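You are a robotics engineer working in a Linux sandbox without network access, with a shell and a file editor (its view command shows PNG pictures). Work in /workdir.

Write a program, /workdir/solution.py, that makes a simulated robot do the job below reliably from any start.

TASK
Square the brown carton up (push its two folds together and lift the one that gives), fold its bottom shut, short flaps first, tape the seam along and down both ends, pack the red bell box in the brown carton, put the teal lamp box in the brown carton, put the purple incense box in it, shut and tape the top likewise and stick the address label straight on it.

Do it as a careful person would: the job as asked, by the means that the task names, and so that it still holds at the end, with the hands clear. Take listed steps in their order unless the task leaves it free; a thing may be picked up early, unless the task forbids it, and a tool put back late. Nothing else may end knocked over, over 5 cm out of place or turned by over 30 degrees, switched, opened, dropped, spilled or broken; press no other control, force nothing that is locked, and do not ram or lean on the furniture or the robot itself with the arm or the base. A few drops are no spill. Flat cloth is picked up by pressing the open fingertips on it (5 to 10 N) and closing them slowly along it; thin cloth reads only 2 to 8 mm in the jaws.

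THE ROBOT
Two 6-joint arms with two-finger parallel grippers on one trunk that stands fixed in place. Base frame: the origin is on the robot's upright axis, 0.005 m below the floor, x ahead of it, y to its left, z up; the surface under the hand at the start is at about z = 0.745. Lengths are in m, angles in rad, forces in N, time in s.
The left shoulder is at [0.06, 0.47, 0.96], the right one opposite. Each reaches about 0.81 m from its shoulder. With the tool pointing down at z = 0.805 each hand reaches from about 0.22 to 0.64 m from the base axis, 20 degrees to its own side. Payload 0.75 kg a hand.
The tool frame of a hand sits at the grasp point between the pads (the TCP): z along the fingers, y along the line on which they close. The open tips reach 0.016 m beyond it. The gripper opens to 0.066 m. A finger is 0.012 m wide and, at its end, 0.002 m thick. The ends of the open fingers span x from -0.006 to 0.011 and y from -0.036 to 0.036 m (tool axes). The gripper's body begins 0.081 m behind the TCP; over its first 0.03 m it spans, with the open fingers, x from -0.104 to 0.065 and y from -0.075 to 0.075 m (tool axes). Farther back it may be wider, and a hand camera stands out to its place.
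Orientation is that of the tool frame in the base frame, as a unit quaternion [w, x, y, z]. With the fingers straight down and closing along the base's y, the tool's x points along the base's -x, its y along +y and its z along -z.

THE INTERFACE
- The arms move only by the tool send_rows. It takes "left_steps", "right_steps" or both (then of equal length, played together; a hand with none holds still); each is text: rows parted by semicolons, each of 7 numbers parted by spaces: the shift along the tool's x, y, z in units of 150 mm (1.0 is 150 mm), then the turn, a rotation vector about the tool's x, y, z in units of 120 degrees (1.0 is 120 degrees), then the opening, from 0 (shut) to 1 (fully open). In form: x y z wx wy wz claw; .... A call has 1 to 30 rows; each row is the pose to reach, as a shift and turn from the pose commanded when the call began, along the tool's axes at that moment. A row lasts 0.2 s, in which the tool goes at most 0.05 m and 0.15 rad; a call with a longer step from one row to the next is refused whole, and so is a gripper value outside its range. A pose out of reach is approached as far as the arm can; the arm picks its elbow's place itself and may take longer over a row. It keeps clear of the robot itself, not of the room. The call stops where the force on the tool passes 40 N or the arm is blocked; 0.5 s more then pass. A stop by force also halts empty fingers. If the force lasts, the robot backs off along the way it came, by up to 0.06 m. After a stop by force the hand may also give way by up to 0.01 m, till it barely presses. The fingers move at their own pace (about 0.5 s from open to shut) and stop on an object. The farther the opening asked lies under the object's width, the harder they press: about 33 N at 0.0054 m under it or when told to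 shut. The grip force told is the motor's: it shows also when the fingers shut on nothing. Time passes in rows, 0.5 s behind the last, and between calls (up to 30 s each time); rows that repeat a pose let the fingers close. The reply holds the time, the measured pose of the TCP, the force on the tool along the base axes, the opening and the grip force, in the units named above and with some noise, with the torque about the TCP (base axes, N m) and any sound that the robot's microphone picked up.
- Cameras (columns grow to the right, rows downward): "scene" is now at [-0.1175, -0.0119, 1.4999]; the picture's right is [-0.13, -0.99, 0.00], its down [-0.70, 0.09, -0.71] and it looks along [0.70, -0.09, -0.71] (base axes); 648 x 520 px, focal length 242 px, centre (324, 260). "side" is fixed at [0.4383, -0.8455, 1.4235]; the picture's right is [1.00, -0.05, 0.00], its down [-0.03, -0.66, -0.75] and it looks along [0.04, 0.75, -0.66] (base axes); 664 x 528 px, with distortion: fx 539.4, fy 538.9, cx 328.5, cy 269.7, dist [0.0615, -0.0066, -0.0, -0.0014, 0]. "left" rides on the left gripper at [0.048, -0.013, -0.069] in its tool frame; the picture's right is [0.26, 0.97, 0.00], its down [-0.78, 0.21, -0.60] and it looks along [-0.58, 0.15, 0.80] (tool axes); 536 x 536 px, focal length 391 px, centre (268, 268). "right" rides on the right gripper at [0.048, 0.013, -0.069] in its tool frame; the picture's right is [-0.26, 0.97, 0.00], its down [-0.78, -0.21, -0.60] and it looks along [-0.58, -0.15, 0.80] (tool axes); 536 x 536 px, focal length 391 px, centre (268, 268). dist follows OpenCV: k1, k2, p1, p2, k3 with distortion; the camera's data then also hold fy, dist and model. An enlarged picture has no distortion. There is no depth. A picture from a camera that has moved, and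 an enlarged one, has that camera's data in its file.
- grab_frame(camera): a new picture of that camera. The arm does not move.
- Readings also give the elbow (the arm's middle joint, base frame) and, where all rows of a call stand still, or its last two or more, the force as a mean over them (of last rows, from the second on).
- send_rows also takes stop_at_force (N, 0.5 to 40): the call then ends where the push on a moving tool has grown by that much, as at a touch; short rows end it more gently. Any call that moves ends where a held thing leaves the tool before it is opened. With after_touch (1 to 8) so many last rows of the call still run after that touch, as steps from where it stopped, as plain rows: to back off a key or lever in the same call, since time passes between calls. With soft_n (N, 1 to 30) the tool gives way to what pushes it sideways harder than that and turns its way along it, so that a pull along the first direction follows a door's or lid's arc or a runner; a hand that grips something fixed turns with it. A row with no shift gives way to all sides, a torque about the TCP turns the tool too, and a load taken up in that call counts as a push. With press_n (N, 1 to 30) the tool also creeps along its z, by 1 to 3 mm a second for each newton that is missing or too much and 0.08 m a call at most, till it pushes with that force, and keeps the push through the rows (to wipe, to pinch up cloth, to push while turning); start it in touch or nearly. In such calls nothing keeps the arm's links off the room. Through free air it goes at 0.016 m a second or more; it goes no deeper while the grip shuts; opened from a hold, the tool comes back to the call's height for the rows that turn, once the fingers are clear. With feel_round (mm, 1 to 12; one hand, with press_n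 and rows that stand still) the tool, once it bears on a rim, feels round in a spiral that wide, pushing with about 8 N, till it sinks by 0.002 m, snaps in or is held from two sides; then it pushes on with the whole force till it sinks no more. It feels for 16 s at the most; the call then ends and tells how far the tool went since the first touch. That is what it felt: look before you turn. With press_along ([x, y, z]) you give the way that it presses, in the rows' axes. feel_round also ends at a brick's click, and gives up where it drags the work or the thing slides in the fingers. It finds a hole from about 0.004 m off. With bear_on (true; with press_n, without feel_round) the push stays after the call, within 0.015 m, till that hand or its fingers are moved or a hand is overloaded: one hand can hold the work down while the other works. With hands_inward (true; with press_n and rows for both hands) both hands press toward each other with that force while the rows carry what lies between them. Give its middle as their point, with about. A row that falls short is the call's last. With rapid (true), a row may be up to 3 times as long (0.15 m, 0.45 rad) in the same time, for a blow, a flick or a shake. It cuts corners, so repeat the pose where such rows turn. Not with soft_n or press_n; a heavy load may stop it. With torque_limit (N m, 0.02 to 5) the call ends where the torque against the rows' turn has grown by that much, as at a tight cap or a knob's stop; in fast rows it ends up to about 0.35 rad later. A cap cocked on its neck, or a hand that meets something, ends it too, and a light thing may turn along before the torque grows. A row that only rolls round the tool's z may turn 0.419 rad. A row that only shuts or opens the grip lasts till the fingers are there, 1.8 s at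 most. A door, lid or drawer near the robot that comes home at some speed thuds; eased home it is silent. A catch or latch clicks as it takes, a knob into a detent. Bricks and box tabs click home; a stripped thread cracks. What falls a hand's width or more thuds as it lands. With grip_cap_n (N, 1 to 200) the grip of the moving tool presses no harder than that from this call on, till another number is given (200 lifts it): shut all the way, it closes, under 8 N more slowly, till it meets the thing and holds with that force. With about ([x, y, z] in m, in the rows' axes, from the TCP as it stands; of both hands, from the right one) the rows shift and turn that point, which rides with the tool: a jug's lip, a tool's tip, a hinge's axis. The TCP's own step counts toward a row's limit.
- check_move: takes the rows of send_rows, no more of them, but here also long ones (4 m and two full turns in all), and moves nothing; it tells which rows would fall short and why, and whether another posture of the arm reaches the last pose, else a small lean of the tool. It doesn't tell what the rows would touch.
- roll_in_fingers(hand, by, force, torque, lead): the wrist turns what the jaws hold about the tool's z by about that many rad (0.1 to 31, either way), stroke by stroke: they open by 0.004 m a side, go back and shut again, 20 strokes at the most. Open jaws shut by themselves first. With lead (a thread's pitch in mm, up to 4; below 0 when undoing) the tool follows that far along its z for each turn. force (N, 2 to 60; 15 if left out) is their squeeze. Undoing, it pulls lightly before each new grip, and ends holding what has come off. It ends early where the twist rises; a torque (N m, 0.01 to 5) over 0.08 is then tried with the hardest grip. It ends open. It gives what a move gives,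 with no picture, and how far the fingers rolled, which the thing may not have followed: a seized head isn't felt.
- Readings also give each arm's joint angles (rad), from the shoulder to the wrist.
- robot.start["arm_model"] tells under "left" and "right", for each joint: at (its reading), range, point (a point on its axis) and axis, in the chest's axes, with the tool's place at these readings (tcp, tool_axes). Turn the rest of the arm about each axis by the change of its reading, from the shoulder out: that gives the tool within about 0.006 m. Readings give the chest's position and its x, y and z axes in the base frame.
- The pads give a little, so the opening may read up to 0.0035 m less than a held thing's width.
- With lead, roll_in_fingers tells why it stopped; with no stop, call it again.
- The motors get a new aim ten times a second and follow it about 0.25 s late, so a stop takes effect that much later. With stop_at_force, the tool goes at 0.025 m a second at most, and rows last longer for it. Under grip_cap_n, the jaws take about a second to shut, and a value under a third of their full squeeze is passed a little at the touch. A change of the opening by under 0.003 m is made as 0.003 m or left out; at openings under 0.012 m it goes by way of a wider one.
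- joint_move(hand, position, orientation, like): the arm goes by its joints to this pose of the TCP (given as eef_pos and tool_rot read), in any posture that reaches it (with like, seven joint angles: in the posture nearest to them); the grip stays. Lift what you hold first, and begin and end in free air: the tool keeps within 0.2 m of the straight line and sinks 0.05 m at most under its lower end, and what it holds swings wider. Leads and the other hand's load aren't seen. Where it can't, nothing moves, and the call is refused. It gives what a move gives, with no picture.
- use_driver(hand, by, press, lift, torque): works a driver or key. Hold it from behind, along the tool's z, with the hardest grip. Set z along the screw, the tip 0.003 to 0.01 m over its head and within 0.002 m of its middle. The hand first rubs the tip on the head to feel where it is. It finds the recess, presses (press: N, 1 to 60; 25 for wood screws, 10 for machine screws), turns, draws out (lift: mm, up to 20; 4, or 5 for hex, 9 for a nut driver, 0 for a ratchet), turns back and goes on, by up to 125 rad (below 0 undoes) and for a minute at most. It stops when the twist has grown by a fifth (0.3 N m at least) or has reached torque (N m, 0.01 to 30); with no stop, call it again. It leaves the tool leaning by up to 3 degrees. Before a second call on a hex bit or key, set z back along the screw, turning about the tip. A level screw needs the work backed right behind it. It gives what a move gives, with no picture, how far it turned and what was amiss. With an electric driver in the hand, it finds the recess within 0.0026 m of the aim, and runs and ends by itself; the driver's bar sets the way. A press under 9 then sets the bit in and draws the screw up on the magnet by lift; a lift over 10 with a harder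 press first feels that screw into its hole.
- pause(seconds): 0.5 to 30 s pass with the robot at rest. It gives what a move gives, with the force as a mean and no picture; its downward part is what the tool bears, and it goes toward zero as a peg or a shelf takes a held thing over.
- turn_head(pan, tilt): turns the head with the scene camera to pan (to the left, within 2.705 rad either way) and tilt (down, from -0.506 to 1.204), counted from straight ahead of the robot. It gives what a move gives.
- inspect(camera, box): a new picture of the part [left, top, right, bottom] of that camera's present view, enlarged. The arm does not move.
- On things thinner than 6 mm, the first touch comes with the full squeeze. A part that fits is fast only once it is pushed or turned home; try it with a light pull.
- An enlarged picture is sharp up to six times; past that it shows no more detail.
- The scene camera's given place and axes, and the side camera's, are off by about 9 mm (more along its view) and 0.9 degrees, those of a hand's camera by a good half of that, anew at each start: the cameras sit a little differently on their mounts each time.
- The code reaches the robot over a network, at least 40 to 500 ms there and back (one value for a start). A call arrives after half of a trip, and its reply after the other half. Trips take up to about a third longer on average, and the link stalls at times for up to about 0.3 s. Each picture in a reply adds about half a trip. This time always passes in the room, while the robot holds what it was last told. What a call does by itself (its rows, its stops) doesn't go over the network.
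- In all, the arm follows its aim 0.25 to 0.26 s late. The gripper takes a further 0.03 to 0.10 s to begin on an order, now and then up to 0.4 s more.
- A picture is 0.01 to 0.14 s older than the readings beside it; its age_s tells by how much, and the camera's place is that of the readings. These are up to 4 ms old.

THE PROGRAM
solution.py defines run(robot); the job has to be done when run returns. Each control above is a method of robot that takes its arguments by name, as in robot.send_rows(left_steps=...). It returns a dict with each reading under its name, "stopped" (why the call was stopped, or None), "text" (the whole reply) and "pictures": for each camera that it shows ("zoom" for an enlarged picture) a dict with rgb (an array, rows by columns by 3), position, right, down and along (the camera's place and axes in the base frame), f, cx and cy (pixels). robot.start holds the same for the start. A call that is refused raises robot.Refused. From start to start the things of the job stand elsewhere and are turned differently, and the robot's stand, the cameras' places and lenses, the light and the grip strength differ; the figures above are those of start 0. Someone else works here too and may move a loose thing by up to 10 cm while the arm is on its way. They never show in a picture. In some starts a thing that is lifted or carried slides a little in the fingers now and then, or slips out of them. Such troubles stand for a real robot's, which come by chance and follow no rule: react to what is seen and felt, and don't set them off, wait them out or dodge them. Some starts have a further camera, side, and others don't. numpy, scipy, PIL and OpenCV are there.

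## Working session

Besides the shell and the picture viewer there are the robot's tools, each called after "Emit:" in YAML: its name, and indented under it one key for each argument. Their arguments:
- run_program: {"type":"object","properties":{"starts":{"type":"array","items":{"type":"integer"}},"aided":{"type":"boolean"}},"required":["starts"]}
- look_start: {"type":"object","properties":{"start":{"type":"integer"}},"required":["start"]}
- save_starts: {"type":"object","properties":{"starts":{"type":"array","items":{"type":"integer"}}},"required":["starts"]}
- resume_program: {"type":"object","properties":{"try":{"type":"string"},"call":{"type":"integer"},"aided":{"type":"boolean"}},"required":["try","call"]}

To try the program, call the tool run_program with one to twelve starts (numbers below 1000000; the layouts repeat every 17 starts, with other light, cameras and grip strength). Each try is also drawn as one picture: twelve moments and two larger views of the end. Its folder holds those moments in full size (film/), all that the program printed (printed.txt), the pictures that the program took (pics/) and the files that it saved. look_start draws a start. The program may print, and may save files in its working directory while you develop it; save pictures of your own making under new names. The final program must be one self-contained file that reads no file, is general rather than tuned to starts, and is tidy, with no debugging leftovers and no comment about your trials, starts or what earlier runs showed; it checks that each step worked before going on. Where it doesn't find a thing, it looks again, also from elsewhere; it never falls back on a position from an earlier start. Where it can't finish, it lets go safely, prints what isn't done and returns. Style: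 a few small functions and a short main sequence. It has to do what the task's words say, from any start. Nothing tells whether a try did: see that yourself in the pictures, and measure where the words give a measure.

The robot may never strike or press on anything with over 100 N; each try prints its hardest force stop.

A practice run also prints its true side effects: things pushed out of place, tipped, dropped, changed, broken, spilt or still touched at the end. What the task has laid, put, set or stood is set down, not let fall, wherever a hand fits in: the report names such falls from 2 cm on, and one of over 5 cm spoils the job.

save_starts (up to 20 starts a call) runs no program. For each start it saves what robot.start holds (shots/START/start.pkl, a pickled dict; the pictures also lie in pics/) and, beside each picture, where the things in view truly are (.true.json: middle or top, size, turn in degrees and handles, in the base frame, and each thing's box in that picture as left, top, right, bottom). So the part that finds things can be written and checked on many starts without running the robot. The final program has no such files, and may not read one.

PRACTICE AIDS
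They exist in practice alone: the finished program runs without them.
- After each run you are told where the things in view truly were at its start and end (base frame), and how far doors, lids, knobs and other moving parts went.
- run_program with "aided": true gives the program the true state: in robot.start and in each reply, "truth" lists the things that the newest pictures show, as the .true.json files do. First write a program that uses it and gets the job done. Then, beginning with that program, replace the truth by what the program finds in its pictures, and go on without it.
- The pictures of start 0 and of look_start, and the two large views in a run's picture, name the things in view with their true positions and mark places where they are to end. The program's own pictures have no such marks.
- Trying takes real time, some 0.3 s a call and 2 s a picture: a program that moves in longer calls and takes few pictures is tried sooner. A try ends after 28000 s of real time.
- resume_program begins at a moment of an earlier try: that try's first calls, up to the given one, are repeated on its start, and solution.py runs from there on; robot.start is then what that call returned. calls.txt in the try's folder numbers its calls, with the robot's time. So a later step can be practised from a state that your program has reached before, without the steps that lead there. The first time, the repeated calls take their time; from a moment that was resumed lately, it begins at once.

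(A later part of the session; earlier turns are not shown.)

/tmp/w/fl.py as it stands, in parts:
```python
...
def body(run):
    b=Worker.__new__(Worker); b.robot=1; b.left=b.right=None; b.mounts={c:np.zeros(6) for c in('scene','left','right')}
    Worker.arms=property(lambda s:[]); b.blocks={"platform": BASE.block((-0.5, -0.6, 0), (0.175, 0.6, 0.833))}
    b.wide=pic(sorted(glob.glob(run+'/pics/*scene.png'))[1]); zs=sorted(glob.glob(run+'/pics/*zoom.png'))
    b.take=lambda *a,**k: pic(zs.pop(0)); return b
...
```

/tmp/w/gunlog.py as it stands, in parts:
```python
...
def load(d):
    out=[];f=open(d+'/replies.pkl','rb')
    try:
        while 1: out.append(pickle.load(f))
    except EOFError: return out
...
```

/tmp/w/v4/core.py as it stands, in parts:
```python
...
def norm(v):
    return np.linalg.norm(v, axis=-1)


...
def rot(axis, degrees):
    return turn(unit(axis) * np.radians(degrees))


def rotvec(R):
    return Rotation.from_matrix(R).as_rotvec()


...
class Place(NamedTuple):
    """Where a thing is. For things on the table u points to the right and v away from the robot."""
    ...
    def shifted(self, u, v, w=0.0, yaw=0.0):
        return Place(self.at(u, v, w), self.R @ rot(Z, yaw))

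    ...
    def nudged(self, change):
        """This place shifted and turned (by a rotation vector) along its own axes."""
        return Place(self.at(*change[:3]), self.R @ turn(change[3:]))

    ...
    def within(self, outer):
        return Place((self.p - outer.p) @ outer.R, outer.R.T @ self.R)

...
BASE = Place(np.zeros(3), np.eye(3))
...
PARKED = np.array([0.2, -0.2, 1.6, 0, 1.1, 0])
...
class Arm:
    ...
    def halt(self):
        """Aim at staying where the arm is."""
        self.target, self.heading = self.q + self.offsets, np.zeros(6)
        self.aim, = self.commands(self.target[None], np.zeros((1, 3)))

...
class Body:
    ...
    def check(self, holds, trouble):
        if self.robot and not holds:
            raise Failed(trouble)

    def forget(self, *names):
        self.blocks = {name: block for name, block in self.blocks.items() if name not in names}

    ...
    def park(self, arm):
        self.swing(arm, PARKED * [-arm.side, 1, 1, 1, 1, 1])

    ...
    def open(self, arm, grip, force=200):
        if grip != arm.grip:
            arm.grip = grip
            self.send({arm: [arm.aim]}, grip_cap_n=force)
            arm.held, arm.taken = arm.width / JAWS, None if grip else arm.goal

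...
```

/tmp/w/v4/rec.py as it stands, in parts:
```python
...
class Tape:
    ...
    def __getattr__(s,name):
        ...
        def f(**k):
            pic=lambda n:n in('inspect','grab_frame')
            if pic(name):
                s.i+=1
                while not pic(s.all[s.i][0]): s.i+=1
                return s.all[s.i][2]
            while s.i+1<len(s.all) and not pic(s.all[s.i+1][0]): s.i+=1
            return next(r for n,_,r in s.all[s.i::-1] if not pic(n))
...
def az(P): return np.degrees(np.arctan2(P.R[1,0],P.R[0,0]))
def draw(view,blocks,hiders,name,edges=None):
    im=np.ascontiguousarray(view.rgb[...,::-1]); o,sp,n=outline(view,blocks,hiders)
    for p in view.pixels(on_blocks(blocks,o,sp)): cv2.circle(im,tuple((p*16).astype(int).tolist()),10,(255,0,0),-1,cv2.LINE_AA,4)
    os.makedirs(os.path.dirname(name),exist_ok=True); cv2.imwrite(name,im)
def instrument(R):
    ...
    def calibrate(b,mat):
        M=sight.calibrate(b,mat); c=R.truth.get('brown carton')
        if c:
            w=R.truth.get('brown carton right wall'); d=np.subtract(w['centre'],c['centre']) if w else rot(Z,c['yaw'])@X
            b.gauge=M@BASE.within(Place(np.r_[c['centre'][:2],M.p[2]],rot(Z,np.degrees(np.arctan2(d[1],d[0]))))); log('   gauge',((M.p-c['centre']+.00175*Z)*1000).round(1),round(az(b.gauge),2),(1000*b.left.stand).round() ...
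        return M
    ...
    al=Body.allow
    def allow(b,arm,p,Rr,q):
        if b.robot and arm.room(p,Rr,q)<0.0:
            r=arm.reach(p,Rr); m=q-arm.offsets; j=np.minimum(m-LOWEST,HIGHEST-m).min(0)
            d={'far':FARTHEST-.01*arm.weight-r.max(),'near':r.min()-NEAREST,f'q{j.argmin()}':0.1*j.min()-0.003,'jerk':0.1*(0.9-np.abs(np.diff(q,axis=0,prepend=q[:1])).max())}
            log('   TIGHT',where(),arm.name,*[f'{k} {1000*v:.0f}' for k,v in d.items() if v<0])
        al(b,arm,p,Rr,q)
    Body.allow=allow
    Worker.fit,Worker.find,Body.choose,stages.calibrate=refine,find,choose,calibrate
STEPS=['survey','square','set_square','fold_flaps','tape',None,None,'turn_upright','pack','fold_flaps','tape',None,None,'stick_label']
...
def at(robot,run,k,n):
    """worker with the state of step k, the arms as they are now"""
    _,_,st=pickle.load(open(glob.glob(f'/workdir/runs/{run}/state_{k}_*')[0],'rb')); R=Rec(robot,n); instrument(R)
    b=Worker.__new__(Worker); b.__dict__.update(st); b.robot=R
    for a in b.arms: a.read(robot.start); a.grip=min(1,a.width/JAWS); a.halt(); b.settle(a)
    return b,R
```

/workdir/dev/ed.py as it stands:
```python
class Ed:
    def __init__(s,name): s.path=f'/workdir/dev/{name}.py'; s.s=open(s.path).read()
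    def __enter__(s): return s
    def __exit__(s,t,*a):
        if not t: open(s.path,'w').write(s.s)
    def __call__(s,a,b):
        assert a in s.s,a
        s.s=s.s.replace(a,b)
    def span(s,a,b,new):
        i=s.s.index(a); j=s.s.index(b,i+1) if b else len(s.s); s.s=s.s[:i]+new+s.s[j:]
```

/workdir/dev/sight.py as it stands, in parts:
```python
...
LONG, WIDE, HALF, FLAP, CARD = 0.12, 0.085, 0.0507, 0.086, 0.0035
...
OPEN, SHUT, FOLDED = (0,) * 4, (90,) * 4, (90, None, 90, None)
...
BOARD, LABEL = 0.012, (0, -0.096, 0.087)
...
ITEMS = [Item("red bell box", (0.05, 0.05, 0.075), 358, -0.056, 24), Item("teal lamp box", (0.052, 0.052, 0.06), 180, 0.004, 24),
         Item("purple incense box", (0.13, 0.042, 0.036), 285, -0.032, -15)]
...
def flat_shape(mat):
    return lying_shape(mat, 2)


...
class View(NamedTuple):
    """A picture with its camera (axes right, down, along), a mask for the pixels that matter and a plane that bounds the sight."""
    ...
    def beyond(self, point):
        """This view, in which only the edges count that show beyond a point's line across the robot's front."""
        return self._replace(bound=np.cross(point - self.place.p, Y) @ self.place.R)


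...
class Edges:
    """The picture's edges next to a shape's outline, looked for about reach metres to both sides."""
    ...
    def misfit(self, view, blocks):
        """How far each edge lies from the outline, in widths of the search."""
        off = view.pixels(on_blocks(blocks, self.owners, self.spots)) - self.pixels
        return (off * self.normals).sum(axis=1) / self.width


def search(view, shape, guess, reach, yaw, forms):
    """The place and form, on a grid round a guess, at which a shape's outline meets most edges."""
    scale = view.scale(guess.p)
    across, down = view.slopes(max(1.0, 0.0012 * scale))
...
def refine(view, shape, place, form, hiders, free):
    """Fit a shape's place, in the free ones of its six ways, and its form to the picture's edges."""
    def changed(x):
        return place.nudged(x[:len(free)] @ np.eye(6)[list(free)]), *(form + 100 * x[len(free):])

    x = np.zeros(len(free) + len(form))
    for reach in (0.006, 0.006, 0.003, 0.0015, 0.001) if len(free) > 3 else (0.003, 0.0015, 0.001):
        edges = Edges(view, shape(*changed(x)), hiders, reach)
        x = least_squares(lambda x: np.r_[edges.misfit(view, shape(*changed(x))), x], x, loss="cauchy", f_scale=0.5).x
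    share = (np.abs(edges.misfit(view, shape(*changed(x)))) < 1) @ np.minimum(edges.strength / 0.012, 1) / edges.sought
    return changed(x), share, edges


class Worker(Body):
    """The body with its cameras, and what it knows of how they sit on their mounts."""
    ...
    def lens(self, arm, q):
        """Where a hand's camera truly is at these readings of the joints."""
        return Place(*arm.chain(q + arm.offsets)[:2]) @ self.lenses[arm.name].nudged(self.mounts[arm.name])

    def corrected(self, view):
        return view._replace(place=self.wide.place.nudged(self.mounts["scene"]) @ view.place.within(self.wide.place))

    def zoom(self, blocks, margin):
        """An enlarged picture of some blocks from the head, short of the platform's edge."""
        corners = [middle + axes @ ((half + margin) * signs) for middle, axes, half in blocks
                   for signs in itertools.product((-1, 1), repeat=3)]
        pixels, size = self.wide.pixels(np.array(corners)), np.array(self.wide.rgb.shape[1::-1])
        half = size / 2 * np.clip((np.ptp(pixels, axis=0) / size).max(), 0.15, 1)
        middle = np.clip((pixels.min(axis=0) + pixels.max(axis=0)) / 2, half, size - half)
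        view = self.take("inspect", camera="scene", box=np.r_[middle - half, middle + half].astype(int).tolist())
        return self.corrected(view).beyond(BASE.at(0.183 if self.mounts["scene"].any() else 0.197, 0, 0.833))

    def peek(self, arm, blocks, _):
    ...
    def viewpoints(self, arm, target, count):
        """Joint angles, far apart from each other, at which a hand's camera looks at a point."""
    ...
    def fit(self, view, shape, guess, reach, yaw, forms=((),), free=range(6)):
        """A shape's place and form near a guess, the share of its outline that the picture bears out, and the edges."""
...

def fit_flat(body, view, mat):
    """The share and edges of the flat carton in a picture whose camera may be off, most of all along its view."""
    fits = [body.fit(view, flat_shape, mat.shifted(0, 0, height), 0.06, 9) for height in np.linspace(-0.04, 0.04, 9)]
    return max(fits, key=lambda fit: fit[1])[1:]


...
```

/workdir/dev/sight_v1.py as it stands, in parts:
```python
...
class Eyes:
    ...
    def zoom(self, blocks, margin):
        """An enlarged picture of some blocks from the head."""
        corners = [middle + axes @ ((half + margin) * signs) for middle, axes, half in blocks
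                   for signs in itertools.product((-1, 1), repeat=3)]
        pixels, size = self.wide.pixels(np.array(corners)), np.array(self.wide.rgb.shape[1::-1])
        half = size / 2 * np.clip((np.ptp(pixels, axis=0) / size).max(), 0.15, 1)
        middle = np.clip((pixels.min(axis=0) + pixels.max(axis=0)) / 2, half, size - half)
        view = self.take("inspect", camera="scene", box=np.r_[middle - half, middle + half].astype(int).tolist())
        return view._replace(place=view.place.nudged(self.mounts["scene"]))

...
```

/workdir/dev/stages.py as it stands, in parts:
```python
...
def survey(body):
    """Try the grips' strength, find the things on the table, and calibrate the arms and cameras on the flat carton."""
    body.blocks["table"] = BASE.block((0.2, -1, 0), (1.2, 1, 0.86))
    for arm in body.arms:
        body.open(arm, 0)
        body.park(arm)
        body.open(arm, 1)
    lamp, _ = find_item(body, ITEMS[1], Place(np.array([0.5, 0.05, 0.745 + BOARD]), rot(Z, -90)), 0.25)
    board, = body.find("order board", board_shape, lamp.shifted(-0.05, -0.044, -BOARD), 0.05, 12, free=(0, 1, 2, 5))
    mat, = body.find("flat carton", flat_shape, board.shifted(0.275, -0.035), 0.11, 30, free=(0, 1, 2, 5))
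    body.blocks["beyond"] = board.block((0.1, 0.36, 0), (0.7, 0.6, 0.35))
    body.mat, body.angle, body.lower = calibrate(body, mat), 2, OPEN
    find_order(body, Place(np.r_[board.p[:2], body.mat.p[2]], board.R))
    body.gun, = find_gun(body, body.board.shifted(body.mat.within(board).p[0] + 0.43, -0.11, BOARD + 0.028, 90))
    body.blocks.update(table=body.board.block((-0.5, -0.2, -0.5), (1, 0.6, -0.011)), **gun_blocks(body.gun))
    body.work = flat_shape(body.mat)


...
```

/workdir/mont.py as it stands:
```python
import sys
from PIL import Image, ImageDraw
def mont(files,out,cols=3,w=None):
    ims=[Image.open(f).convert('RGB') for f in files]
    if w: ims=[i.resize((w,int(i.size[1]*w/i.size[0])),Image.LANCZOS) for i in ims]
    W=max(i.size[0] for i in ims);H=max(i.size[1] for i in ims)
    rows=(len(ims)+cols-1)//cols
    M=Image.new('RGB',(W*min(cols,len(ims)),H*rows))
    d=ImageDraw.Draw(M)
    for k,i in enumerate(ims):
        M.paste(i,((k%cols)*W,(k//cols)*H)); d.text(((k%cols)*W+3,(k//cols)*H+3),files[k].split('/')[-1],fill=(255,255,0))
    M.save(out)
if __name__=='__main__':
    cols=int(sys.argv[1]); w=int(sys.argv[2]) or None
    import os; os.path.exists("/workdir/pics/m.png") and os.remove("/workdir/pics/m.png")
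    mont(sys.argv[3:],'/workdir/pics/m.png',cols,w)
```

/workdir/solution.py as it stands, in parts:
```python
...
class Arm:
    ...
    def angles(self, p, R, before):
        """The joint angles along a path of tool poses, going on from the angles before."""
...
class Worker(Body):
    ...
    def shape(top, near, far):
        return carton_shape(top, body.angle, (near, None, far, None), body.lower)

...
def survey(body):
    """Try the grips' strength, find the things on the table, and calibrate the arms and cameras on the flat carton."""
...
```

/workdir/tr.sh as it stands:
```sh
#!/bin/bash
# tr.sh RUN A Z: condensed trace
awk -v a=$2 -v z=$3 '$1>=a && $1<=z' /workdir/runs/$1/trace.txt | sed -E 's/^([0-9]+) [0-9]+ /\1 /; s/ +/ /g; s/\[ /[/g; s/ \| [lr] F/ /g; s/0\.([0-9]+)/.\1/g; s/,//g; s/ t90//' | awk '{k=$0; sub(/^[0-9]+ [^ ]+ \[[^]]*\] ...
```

View /workdir/pics/m.png

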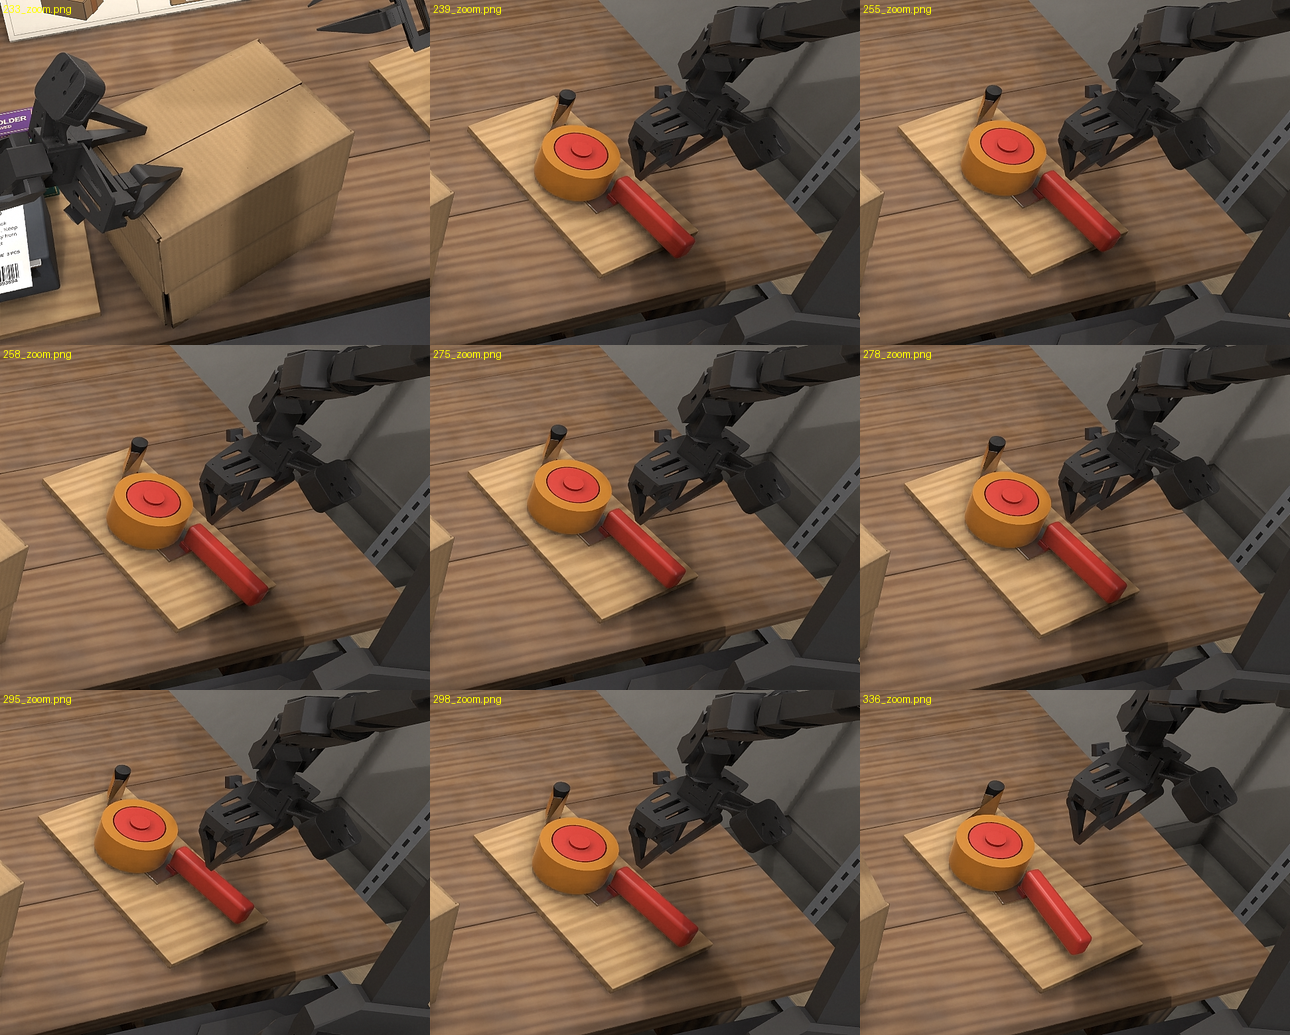

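```bash
cd /workdir && ls runs/127_start129/pics | tail -8; cat runs/126_start129/pics/239_zoom.json 2>/dev/null | head -30; f=$(ls runs/127_start129/pics/*.png | tail -5 | head -1); echo $f; python3 mont.py 2 648 runs/126_start129/pics/239_zoom.png runs/127_start129/p/222.png; sed -n 185,216p runs/126_start129/calls.txt | awk '{printf "%s:%s:%s ",$1,$2,substr($4,1,4)}'; ls runs/126_start129/film; ./tr.sh 127_start129 219 232
```

```text
277_zoom.json
277_zoom.png
278_zoom.json
278_zoom.png
321_zoom.json
321_zoom.png
322_zoom.json
322_zoom.png
{"position": [-0.1254, -0.0166, 1.49], "right": [-0.1995, -0.9799, 0.0], "down": [-0.7673, 0.1562, -0.622], "along": [0.6095, -0.1241, -0.783], "f": 1000.2, "cx": -184.7, "cy": 340.2, "age_s": 0.021}runs/127_start129/pics/258_zoom.png
185:747.0:send 186:750.6:send 187:755.8:send 188:771.8:paus 189:774.6:send 190:776.0:send 191:777.4:send 192:780.5:send 193:781.0:insp 194:783.7:send 195:790.6:send 196:791.8:join 197:798.8:send 198:800.4:send 199:800.8:insp 200:803.2:send 201:810.4:send 202:815.8:send 203:817.0:join 204:817.5:insp 205:820.6:send 206:821.8:join 207:824.5:send 208:825.7:join 209:827.2:join 210:828.7:send 211:829.9:join 212:831.1:join 213:832.5:send 214:834.9:send 215:840.7:send 216:841.8:join 00_0s.png
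01_27s.png
02_76s.png
03_144s.png
04_224s.png
05_285s.png
06_341s.png
07_457s.png
08_582s.png
09_726s.png
10_859s.png
11_1052s.png
219 hover:416 [-2 -3 15] w66 [-8 1 3] w52 [.298 -.174 .876] y-68.0 bbf=90 fbf=90 lbf=90 lw=88 rbf=92
226 lift:408 [-2 -4 16] w66 [-1 0 6] w22 [.298 -.174 .876] y-68.0 bbf=90 fbf=90 lbf=90 lw=88 rbf=92
```

View /workdir/pics/m.png

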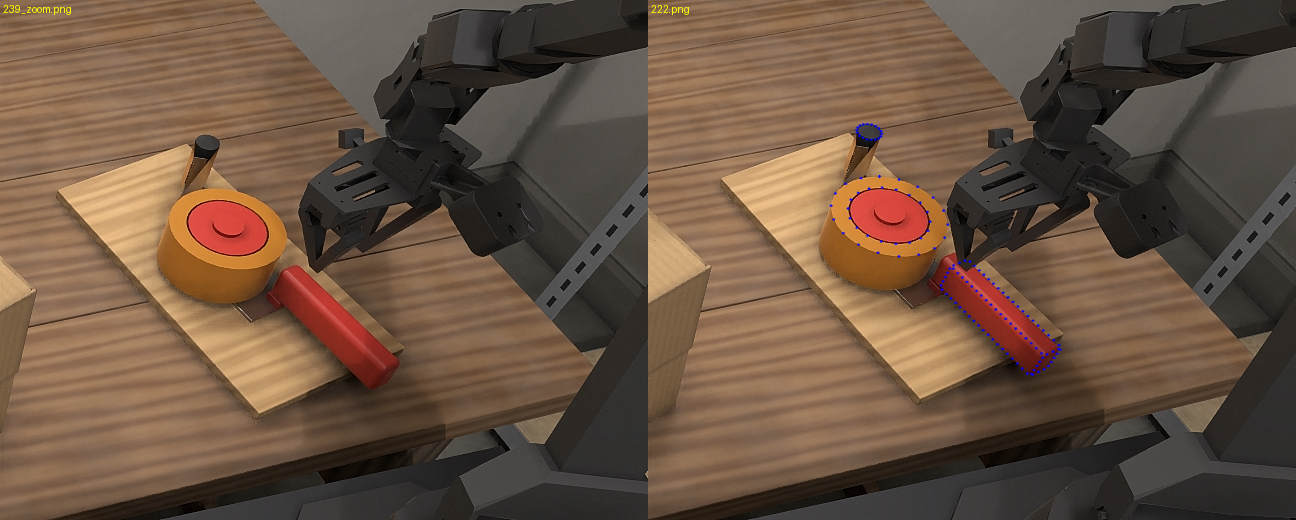

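```bash
cd /workdir && python3 - <<'E'
import json,glob
L=[[(f[-12:-10-0],json.load(open(f))) for f in sorted(glob.glob(f'runs/{r}/pics/*zoom.json'))] for r in('126_start129','127_start129')]
N=[sorted(glob.glob(f'runs/{r}/pics/*zoom.json')) for r in('126_start129','127_start129')]
for (f,g) in list(zip(*N))[:22]:
    o=[]
    for x in (f,g):
        j=json.load(open(x)); o.append((x[-13:-10],round(j['f']),round(1000*(324-j['cx'])/j['f']),round(1000*(260-j['cy'])/j['f'])))
    print(*o)
E
ls runs/126_start129/pics | grep -c -E "left.png|right.png"
```

```text
('017', 764, -248, -42) ('017', 763, -248, -41)
('018', 1087, -269, 103) ('018', 1092, -269, 104)
('020', 843, 157, 59) ('020', 842, 157, 61)
('021', 1101, 112, 45) ('021', 1101, 112, 48)
('114', 1115, -274, 94) ('114', 1115, -274, 94)
('115', 1408, -304, -39) ('115', 1418, -307, -41)
('116', 1466, -303, -35) ('116', 1466, -306, -35)
('117', 1518, -307, -26) ('117', 1518, -310, -26)
('118', 993, 493, -77) ('118', 999, 490, -76)
('125', 802, 120, 52) ('128', 790, 101, 62)
('144', 718, 179, -32) ('135', 790, 101, 62)
('145', 718, 179, -32) ('142', 792, 100, 62)
('146', 668, 182, -29) ('162', 713, 157, -23)
('148', 744, 247, -74) ('164', 719, 217, -35)
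('164', 884, 9, -30) ('179', 863, 12, -29)
('181', 895, 35, -39) ('199', 896, 32, -41)
('204', 903, 29, -33) ('223', 907, 39, -41)
('227', 1041, 26, 2) ('246', 1028, 35, -5)
('233', 1067, 24, 8) ('253', 1067, 33, 4)
('239', 1000, 509, -80) ('258', 987, 496, -67)
('255', 1000, 509, -80) ('277', 1065, 359, -395)
('258', 1014, 498, -92) ('278', 1067, 33, 4)
22
```

```bash
cd /workdir && cat > /tmp/w/g129.py <<'E'
import sys,glob,pickle,json; sys.path.insert(0,'/workdir/dev')
from rec import *
def load(f):
    j=json.load(open(f[:-3]+'json')); axes=Rotation.from_matrix(np.column_stack([j['right'],j['down'],j['along']])).as_matrix()
    return View(Place(np.array(j['position']),axes),j['f'],np.array([j['cx'],j['cy']])-.5,cv2.imread(f)[...,::-1].copy())
if __name__=='__main__':
    _,n,st=pickle.load(open(glob.glob(f'/workdir/runs/127_start129/state_1_*')[0],'rb')); b=Worker.__new__(Worker); b.__dict__.update(st); b.robot=None
    print(b.gun.p,az(b.gun),b.mounts['scene'],b.board.p,b.mat.p)
    g=b.board.shifted(b.mat.within(b.board).p[0]+0.43,-0.11,BOARD+0.028,90)
    for n in('118','239'):
        v=b.corrected(load(f'runs/126_start129/pics/{n}_zoom.png')).beyond(BASE.at(.183,0,.833))
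        for dz in(-.005,0,.005):
            (P,),s,_=b.fit(v,gun_shape,g.shifted(0,0,dz),0.11,30,free=(0,1,5)); print(n,dz,P.p,round(az(P),1),round(s,2))
    v=b.corrected(load(f'runs/126_start129/pics/021_zoom.png')); (P,),s,_=b.fit(v,flat_shape,b.mat,0.03,5,free=(0,1,5)); print(P.p,az(P),az(b.mat),s)
E
python3 /tmp/w/g129.py; python3 mont.py 2 648 runs/12[67]_start129/pics/118_zoom.png
```

```text
[ 0.342  -0.5898  0.7803] 12.773692185163517 [ 0.0005 -0.0071  0.0059  0.0024 -0.0049  0.0258] [0.437  0.1277 0.7403] [ 0.3939 -0.1518  0.7403]
118 -0.005 [ 0.3458 -0.5935  0.7753] 12.9 0.78
118 0 [ 0.3417 -0.5897  0.7803] 12.8 0.84
118 0.005 [ 0.3379 -0.5858  0.7853] 12.8 0.81
239 -0.005 [ 0.346  -0.5934  0.7753] 12.8 0.82
239 0 [ 0.3418 -0.5896  0.7803] 12.7 0.82
239 0.005 [ 0.3379 -0.5858  0.7853] 12.7 0.8
[ 0.3936 -0.1517  0.7403] -68.82979837134404 -68.87817980447443 0.8027475550131735
```

View /workdir/pics/m.png

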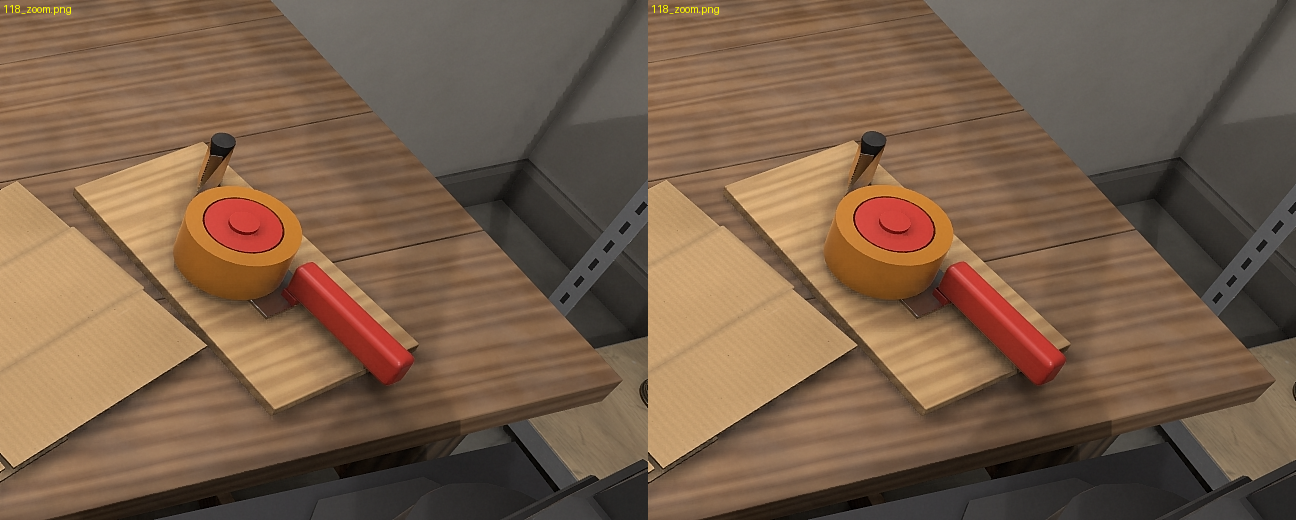

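```bash
cd /workdir; cmp solution.py final_v4.py; cat > /tmp/w/blind.py <<'E'
"""replay the survey of an unaided try from its pictures"""
import sys,glob,pickle,json; sys.path.insert(0,sys.argv[1])
from rec import *
def load(f):
    j=json.load(open(f[:-3]+'json')); axes=Rotation.from_matrix(np.column_stack([j['right'],j['down'],j['along']])).as_matrix()
    return View(Place(np.array(j['position']),axes),j['f'],np.array([j['cx'],j['cy']])-.5,cv2.imread(f)[...,::-1].copy())
run,aided=sys.argv[2:4]
pics=sorted(glob.glob(f'/workdir/runs/{run}/pics/*.png')); pics=pics[[('zoom' in p) for p in pics].index(True):]
b=Worker(Tape(aided))
class Blind(Worker):
    def send(s,*a,**k): pass
    def settle(s,*a,**k): pass
    def swing(s,arm,last): arm.target=last; arm.q=last-arm.offsets
    def take(s,control,**k):
        f=pics.pop(0); v=load(f); assert ('zoom' if control=='inspect' else k['camera']) in f,f
        if control!='inspect':
            arm=getattr(s,k['camera']); t=v.place@BASE.within(s.lenses[arm.name]); arm.q=arm.angles(t.p[None],t.R[None],arm.q)[0]
        s.last=f; return v
    def fit(s,view,shape,*a,**k):
        o=Worker.fit(s,view,shape,*a,**k)
        if 'zoom' in s.last: print(s.last[-12:],o[0][0].p,round(az(o[0][0]),1),round(o[1],2),flush=True); draw(view,shape(*o[0]),[],'/tmp/w/o/'+s.last[-12:])
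        return o
b.__class__=Blind
survey(b); print(b.mounts['scene'],b.mat.p,b.left.offsets,b.right.offsets,b.right.stand)
pickle.dump({a:x for a,x in b.__dict__.items() if a!='robot'},open('/tmp/w/blind.pkl','wb'))
st=pickle.load(open(glob.glob(f'/workdir/runs/{aided}/state_1_*')[0],'rb'))[2]; print(st['mounts']['scene'],st['mat'].p,st['left'].offsets,st['right'].offsets,st['right'].stand,st['gun'].p)
E
time timeout 560 python3 /tmp/w/blind.py /tmp/w/v4 126_start129 127_start129
```

```text
017_zoom.png [0.459  0.0766 0.757 ] -86.5 0.71
018_zoom.png [0.4252 0.1261 0.7288] -87.5 0.72
020_zoom.png [ 0.3855 -0.1563  0.7354] -67.4 0.65
114_zoom.png [0.4345 0.126  0.7401] -88.2 0.68
115_zoom.png [0.4813 0.1797 0.7521] -89.1 0.72
116_zoom.png [0.4833 0.0781 0.7521] -88.4 0.94
117_zoom.png [0.5664 0.131  0.7521] -87.2 0.92
118_zoom.png [ 0.3534 -0.609   0.7801] 13.7 0.71
[-0.007  -0.0066 -0.0078  0.0067  0.0071  0.0116] [ 0.3954 -0.1535  0.7401] [-0.     -0.0017 -0.0052 -0.0265 -0.0406 -0.0587] [ 0.0018  0.0004 -0.0001 -0.0128  0.0119 -0.0897] [ 0.0022 -0.0023  0.    ]
[ 0.0005 -0.0071  0.0059  0.0024 -0.0049  0.0258] [ 0.3939 -0.1518  0.7403] [-0.0003 -0.0012 -0.0061 -0.0265 -0.0404 -0.0608] [ 0.0015  0.0013 -0.0003 -0.0126  0.0123 -0.0912] [ 0.0009 -0.0002  0.0003] [ 0.342  -0.5898  0.7803]
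real	3m1.481s
user	2m52.668s
sys	0m3.126s
```

```bash
cd /workdir && cat > /tmp/w/o129.py <<'E'
import sys,glob,pickle,json; sys.path.insert(0,'/workdir/dev'); sys.path.insert(0,'/tmp/w')
from g129 import *
b=Worker.__new__(Worker); b.__dict__.update(pickle.load(open('/tmp/w/blind.pkl','rb'))); b.robot=None; b.forget('feeder',*ITEMS)
raw=load('runs/126_start129/pics/021_zoom.png'); draw(b.corrected(raw),flat_shape(b.mat),[],'/tmp/w/o/end.png')
print('end share',b.fit(b.corrected(raw),flat_shape,b.mat,0.02,3,free=(0,1,5))[1])
mat=Place(np.array([0.3855,-0.1563,0.7354]),rot(Z,-67.4)); v=raw.beyond(BASE.at(.197,0,.833))
for h in np.linspace(-0.04,0.04,9):
    f=b.fit(v,flat_shape,mat.shifted(0,0,h),0.06,9); P=f[0][0]; print(round(h,2),P.p,np.degrees(rotvec(mat.R.T@P.R)),round(f[1],2)); draw(v,flat_shape(P),[],f'/tmp/w/o/{round(100*h)+4}.png')
E
python3 /tmp/w/o129.py; python3 mont.py 2 648 /tmp/w/o/{end,4}.png
```

```text
end share 0.5172188359653557
-0.04 [ 0.3948 -0.1554  0.7178] [2.5385 0.7996 0.7106] 0.65
-0.03 [ 0.3943 -0.1553  0.7189] [2.2607 0.2443 0.3426] 0.65
-0.02 [ 0.3827 -0.155   0.7392] [-0.7396 -0.9639 -0.5063] 0.68
-0.01 [ 0.3827 -0.155   0.7392] [-0.7334 -0.9635 -0.5062] 0.67
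0.0 [ 0.3827 -0.155   0.7392] [-0.733  -0.9643 -0.5063] 0.67
0.01 [ 0.3828 -0.155   0.7392] [-0.7321 -0.9695 -0.5089] 0.68
0.02 [ 0.3827 -0.155   0.7392] [-0.7404 -0.9636 -0.5071] 0.68
0.03 [ 0.3787 -0.1509  0.754 ] [2.0408 0.7841 0.2428] 0.66
0.04 [ 0.3788 -0.1518  0.7558] [ 3.0429 -1.9954 -0.5731] 0.61
```

View /workdir/pics/m.png

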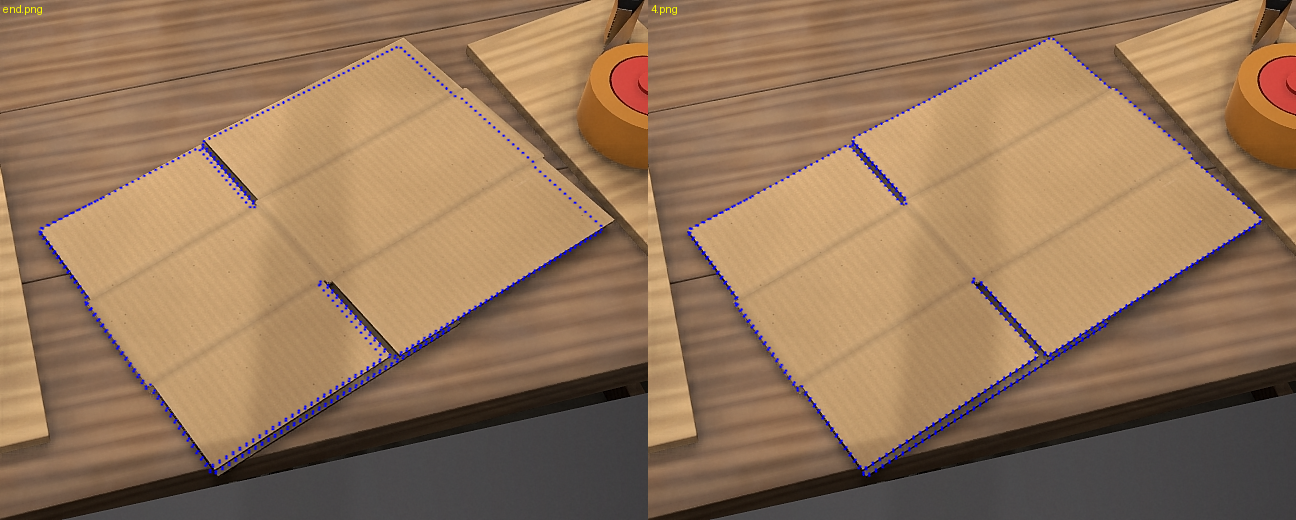

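```bash
cd /workdir && python3 - <<'E'
import sys; sys.path.insert(0,'dev')
from ed import Ed
with Ed('sight') as e:
    e("""    def corrected(self, view):
        return view._replace(place=self.wide.place.nudged(self.mounts["scene"]) @ view.place.within(self.wide.place))
""",'''    def corrected(self, view):
        """A picture from the head with its camera's true place, short of the platform's edge."""
        place = self.wide.place.nudged(self.mounts["scene"]) @ view.place.within(self.wide.place)
        return view._replace(place=place).beyond(BASE.at(0.183 if self.mounts["scene"].any() else 0.197, 0, 0.833))
''')
    e('''"""An enlarged picture of some blocks from the head, short of the platform's edge."""''','''"""An enlarged picture of some blocks from the head."""''')
    e("""        view = self.take("inspect", camera="scene", box=np.r_[middle - half, middle + half].astype(int).tolist())
        return self.corrected(view).beyond(BASE.at(0.183 if self.mounts["scene"].any() else 0.197, 0, 0.833))
""","""        return self.corrected(self.take("inspect", camera="scene", box=np.r_[middle - half, middle + half].astype(int).tolist()))
""")
    e('''        return (off * self.normals).sum(axis=1) / self.width
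''','''        return (off * self.normals).sum(axis=1) / self.width

    def share(self, view, blocks, plain=0.012):
        """The share of the outline that the picture bears out; edges weaker than plain count in part."""
        return (np.abs(self.misfit(view, blocks)) < 1) @ np.minimum(self.strength / plain, 1) / self.sought
''')
    e("""    share = (np.abs(edges.misfit(view, shape(*changed(x)))) < 1) @ np.minimum(edges.strength / 0.012, 1) / edges.sought
    return changed(x), share, edges
""","""    return changed(x), edges.share(view, shape(*changed(x))), edges
""")
    e.span("def fit_flat(",None,'''def flat_fits(body, view, mat):
    """Shares and edges of the flat carton in a picture whose camera may be off, most of all along its view."""
    return dict(body.fit(view, flat_shape, mat.shifted(0, 0, height), 0.06, 9)[1:] for height in np.linspace(-0.04, 0.04, 9))


def sightings(body, arm, mat):
    """The flat carton's edges as a hand's camera sees them from several sides."""
    for q in body.viewpoints(arm, mat.at(WIDE, 0), 9):
        body.swing(arm, q)
        view = body.take("grab_frame", camera=arm.name)
        with suppress(Failed):
            fits = flat_fits(body, view, mat)
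            if max(fits) > 0.45:
                yield arm, arm.q, view, fits[max(fits)]
    body.park(arm)


def reconcile(adopt, spreads, edges):
    """The likeliest errors with which the views and blocks that adopt gives meet the edges; also the edges then, and their misfit."""
    def misfits(x):
        views, blocks = adopt(*x.reshape(-1, 6) * spreads)
        return np.concatenate([found.misfit(view, blocks) for found, view in zip(edges, views)])

    x = np.zeros(np.size(spreads))
    for slack, reach in [(20, None), (3, None), (0.5, 0.002), (0.5, 0.001), (0.5, None)]:
        x = least_squares(lambda x: np.r_[slack * np.arctan(misfits(x) / slack), 2 * x], x, ftol=1e-4).x
        views, blocks = adopt(*x.reshape(-1, 6) * spreads)
        edges = [Edges(view, blocks, [], reach) for view in views] if reach else edges
    return x.reshape(-1, 6) * spreads, edges, np.median(np.abs(misfits(x)))


def calibrate_arms(body, mat):
    """Find the arms' offsets, their cameras' mounts and the carton's place that make all its pictures agree."""
    def adopt(left_offsets, right_offsets, stands, left_mount, right_mount, change):
        body.left.offsets, body.right.offsets = left_offsets, right_offsets
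        body.left.stand, body.right.stand = stands.reshape(2, 3)
        body.mounts.update(left=left_mount, right=right_mount)
        return [view._replace(place=body.lens(arm, q)) for arm, q, view, _ in seen], flat_shape(mat.nudged(change))

    seen = [*sightings(body, body.right, mat), *sightings(body, body.left, mat)]
    body.check(len(seen) >= 14, "the hands' cameras do not see the carton")
    spreads = np.array([[0.01, 0.01, 0.01, 0.05, 0.05, 0.05]] * 2 + [[0.005, 0.005, 0.001] * 2]
                       + [[0.005] * 3 + [0.006] * 3] * 2 + [[1, 1, 1, 0, 0, 1]])
    errors, _, misfit = reconcile(adopt, spreads, [edges for *_, edges in seen])
    body.check(misfit < 0.6 and (np.abs(errors) <= 5 * spreads).all(), "the cameras disagree about the carton")
    for arm in body.arms:
        arm.halt()
        body.settle(arm)
    return mat.nudged(errors[-1])


def calibrate_head(body, mat):
    """Find the head camera's mount by the carton's known place. Grain and flutes mislead, so several fits compete."""
    def adopt(mount):
        body.mounts["scene"] = mount
        return [body.corrected(view)], blocks

    blocks, mounts = flat_shape(mat), {}
    view = body.zoom(blocks, 0.03)
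    for edges in flat_fits(body, view, mat).values():
        (mount,), (edges,), _ = reconcile(adopt, [0.008] * 3 + [0.012] * 3, [edges])
        mounts[edges.share(body.corrected(view), blocks, 0.024)] = mount
    body.check(max(mounts) > 0.3, "the head's camera does not see the carton")
    adopt(mounts[max(mounts)])
''')
with Ed('stages') as e:
    e("""calibrate(body, mat), 2, OPEN
""","""calibrate_arms(body, mat), 2, OPEN
    calibrate_head(body, body.mat)
""")
with Ed('rec') as e:
    e("sight.calibrate(b,mat)","sight.calibrate_arms(b,mat)"); e("stages.calibrate=","stages.calibrate_arms=")
E
cat > /tmp/w/head.py <<'E'
import sys,glob,pickle,time; sys.path.insert(0,'/workdir/dev')
from rec import *
for run in sys.argv[1:]:
  try:
    T=Tape(run); _,n,st=pickle.load(open(glob.glob(f'/workdir/runs/{run}/state_1_*')[0],'rb')); M=st['mat']; t0=time.time()
    b=Worker(T); b.robot=None
    for a in b.arms: a.q=PARKED*[-a.side,1,1,1,1,1]
    grabs=[i for i,(n,k,r) in enumerate(T.all) if n=='grab_frame' and k['camera']=='left']; i=max(i for i,(n,k,r) in enumerate(T.all[:grabs[3]]) if n=='inspect')
    b.robot=T; T.i=i-1; raw=b.take('inspect'); b.robot=None; view=b.corrected(raw); blocks=flat_shape(M); H=[]
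    def adopt(m): b.mounts['scene']=m; return [b.corrected(view)],blocks
    def at_gun(m):
        g=st['gun'].p; A,B=b.wide.place.nudged(st['mounts']['scene']),b.wide.place.nudged(m); d=B.R@((g-A.p)@A.R); return 1000*(B.p+d*(g[2]-B.p[2])/d[2]-g)[:2]
    for s,e in flat_fits(b,view,M).items():
        (m,),(e,),_=reconcile(adopt,[.008]*3+[.012]*3,[e]); H.append((at_gun(m),s,*[e.share(b.corrected(view),blocks,p) for p in(.012,.024,.05)]))
    best=max(H,key=lambda h:h[3]); far=[h for h in H if norm(h[0]-best[0])>4]; near=[h for h in H if norm(h[0]-best[0])<=4]
    print(run[4:],best[0].round(1),len(near),*[f'{max(h[k] for h in near):.2f}/{max([h[k] for h in far],default=0):.2f}' for k in(1,2,3,4)],f'{time.time()-t0:.0f}s',flush=True)
  except Exception as x: print(run,'ERR',repr(x)[:80],flush=True)
E
L=$(for f in runs/{099,103,109,111,114,116,127}*/replies.pkl; do d=$(dirname $f); ls $d/state_1_* >/dev/null 2>&1 && echo "${d#runs/}"; done | sort -r | sort -s -t_ -k2,2 -u); A=$(echo "$L" | sed -n '1~2p'); B=$(echo "$L" | sed -n '2~2p')
(OMP_NUM_THREADS=1 timeout 570 python3 /tmp/w/head.py $A > /tmp/w/a.txt 2>&1 & OMP_NUM_THREADS=1 timeout 570 python3 /tmp/w/head.py $B > /tmp/w/b.txt 2>&1; wait); cat /tmp/w/a.txt /tmp/w/b.txt
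```

```text
start101 [ 1.  -0.2] 3 0.67/0.52 0.89/0.65 0.89/0.59 0.87/0.54 11s
start113 [ 0.1 -0.1] 7 0.89/0.57 0.87/0.59 0.87/0.54 0.86/0.49 11s
start131 [9.6 0.4] 6 0.54/0.50 0.87/0.60 0.87/0.53 0.85/0.46 11s
start41 [ 0. -0.] 6 0.85/0.63 0.94/0.69 0.94/0.63 0.93/0.56 10s
start45 [ 1.5 -0.4] 9 0.91/0.00 0.89/0.00 0.89/0.00 0.87/0.00 11s
start48 [ 0. -0.] 8 0.93/0.66 0.96/0.74 0.95/0.68 0.92/0.63 11s
start50 [ 54.  -25.3] 5 0.90/0.00 0.52/0.00 0.52/0.00 0.51/0.00 10s
start52 [ 0. -0.] 4 0.91/0.66 0.94/0.70 0.94/0.65 0.91/0.62 11s
start54 [ 0. -0.] 5 0.92/0.68 0.94/0.73 0.94/0.68 0.92/0.61 11s
start56 [-0.  0.] 8 0.86/0.00 0.89/0.00 0.89/0.00 0.87/0.00 10s
start58 [ 0. -0.] 9 0.93/0.00 0.92/0.00 0.92/0.00 0.89/0.00 11s
start6 [ 0. -0.] 8 0.92/0.66 0.93/0.73 0.93/0.64 0.91/0.57 11s
start61 [ 0. -0.] 8 0.75/0.66 0.82/0.59 0.82/0.53 0.82/0.48 10s
start65 [ 0. -0.] 9 0.93/0.00 0.96/0.00 0.95/0.00 0.92/0.00 10s
start72 [ 0. -0.] 9 0.88/0.00 0.88/0.00 0.87/0.00 0.85/0.00 10s
start78 [-4.2 13.4] 6 0.69/0.68 0.74/0.66 0.74/0.61 0.73/0.56 10s
start87 [0. 0.] 6 0.98/0.75 0.97/0.85 0.96/0.82 0.94/0.78 10s
start89 [-0.  0.] 4 0.86/0.76 0.91/0.69 0.90/0.63 0.89/0.57 11s
start91 [0. 0.] 7 0.89/0.67 0.92/0.74 0.91/0.64 0.89/0.57 11s
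start94 [ 0. -0.] 9 0.89/0.00 0.94/0.00 0.94/0.00 0.90/0.00 11s
start108 [0. 0.] 7 0.93/0.67 0.94/0.66 0.94/0.60 0.92/0.55 12s
start129 [-0.1  0.1] 7 0.69/0.66 0.77/0.69 0.77/0.62 0.77/0.57 11s
start37 [-0. -0.] 5 0.91/0.69 0.93/0.71 0.93/0.65 0.91/0.60 10s
start42 [ 0. -0.] 4 0.93/0.68 0.96/0.74 0.95/0.68 0.92/0.61 10s
start47 [0. 0.] 7 0.89/0.67 0.93/0.71 0.93/0.64 0.90/0.55 11s
start49 [-0. -0.] 5 0.94/0.69 0.96/0.72 0.95/0.65 0.91/0.59 11s
start51 [ 0. -0.] 3 0.85/0.74 0.89/0.65 0.89/0.57 0.87/0.50 10s
start53 [ 0. -0.] 7 0.97/0.70 0.96/0.77 0.96/0.64 0.94/0.55 10s
start55 [ 0. -0.] 6 0.86/0.70 0.92/0.68 0.91/0.62 0.89/0.56 11s
start57 [ 0. -0.] 4 0.91/0.66 0.92/0.73 0.92/0.64 0.90/0.57 11s
start59 [-0. -0.] 7 0.93/0.67 0.91/0.72 0.91/0.66 0.89/0.60 11s
start60 [-0. -0.] 9 0.90/0.00 0.96/0.00 0.95/0.00 0.93/0.00 11s
start62 [ 0.1 -0.1] 8 0.90/0.63 0.87/0.67 0.87/0.63 0.85/0.60 11s
start67 [-0.  -0.1] 9 0.90/0.00 0.52/0.00 0.52/0.00 0.51/0.00 10s
start77 [ 0. -0.] 9 0.87/0.00 0.91/0.00 0.90/0.00 0.87/0.00 11s
start84 [ 0.  -0.1] 7 0.89/0.78 0.52/0.38 0.52/0.36 0.52/0.35 10s
start88 [-0. -0.] 7 0.91/0.68 0.92/0.67 0.92/0.59 0.90/0.53 11s
start90 [0. 0.] 5 0.89/0.65 0.91/0.69 0.91/0.63 0.89/0.58 10s
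start92 [-0. -0.] 5 0.84/0.76 0.91/0.58 0.91/0.51 0.89/0.46 10s
```

```bash
cd /workdir && for r in 099_start50 114_start78 111_start78 114_start101; do echo $r; sed -n 1,12p runs/$r/log.txt | grep -E "gauge|gun|red|flat" | cut -c1-110; done; grep -h -m1 "tape gun \[" runs/{103,109,111,114,116}*/log.txt | sed -E 's/.*err//' | tr -d ' \n'
```

```text
099_start50
[21] flat carton [0.38, 0.42, 0.6] moved[-16 -23] 4 err[ 10 -11] 2 0 
   gauge [ 3.6 -1.7 -0.9] 0.08 [-2. -1. -1.] [ 6. -2.  1.]
[94] red bell box [0.68] moved[-47 -40] 0 0.075 err[-24  -7] -1 
[105] tape gun [0.48, 0.48, 0.76] moved[ 54 -63] 4 err[1 4] -1 
114_start78
[17] flat carton [0.67] moved[  4 -17] 20 err[-4  2] 0 0 
   gauge [ 0.1 -3.8  0.4] 0.03 [-2.  1.  0.] [ 2. -2. -1.]
[88] red bell box [0.95] moved[-51 -36] -1 0.075 err[-2  0] -1 
[91] tape gun [0.73] moved[  7 -13] 11 err[  6 -13] 0 
111_start78
[17] flat carton [0.67] moved[  4 -17] 20 err[-4  2] 0 0 
   gauge [ 0.1 -4.   0.6] -0.06 [-3.  1.  0.] [ 2. -2. -0.]
[88] red bell box [0.97] moved[-51 -36] -0 0.075 err[-3  0] -1 
[91] tape gun [0.75] moved[  7 -13] 11 err[  6 -13] 0 
114_start101
[17] flat carton [0.64] moved[ -4 -28] 0 err[-12  -4] 0 0 
   gauge [ 1.1 -1.5 -0.8] -0.06 [-3.  0. -1.] [ 2. -1.  1.]
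[90] red bell box [0.92] moved[-50 -35] 0 0.075 err[-2  1] 1 
[93] tape gun [0.87] moved[ 17 -54] 4  
[10]0[00]-0[00]0[00]0[0-1]0[10]0[10]0[10]0[20]0[5-2]0[0-1]1[10]0[10]0[2-1]0[0-1]1[10]0[93]tapegun[0.83]moved[18-48]5[0-1]0[1-1]0[6-13]0[91]tapegun[0.84]moved[18-48]4[93]tapegun[0.87]moved[17-54]4[10]0[6-13]0[4-1]1[00]0[1-2]0[10]0[1-1]0[20]1[1-1]0[01]0[-10]-0
```

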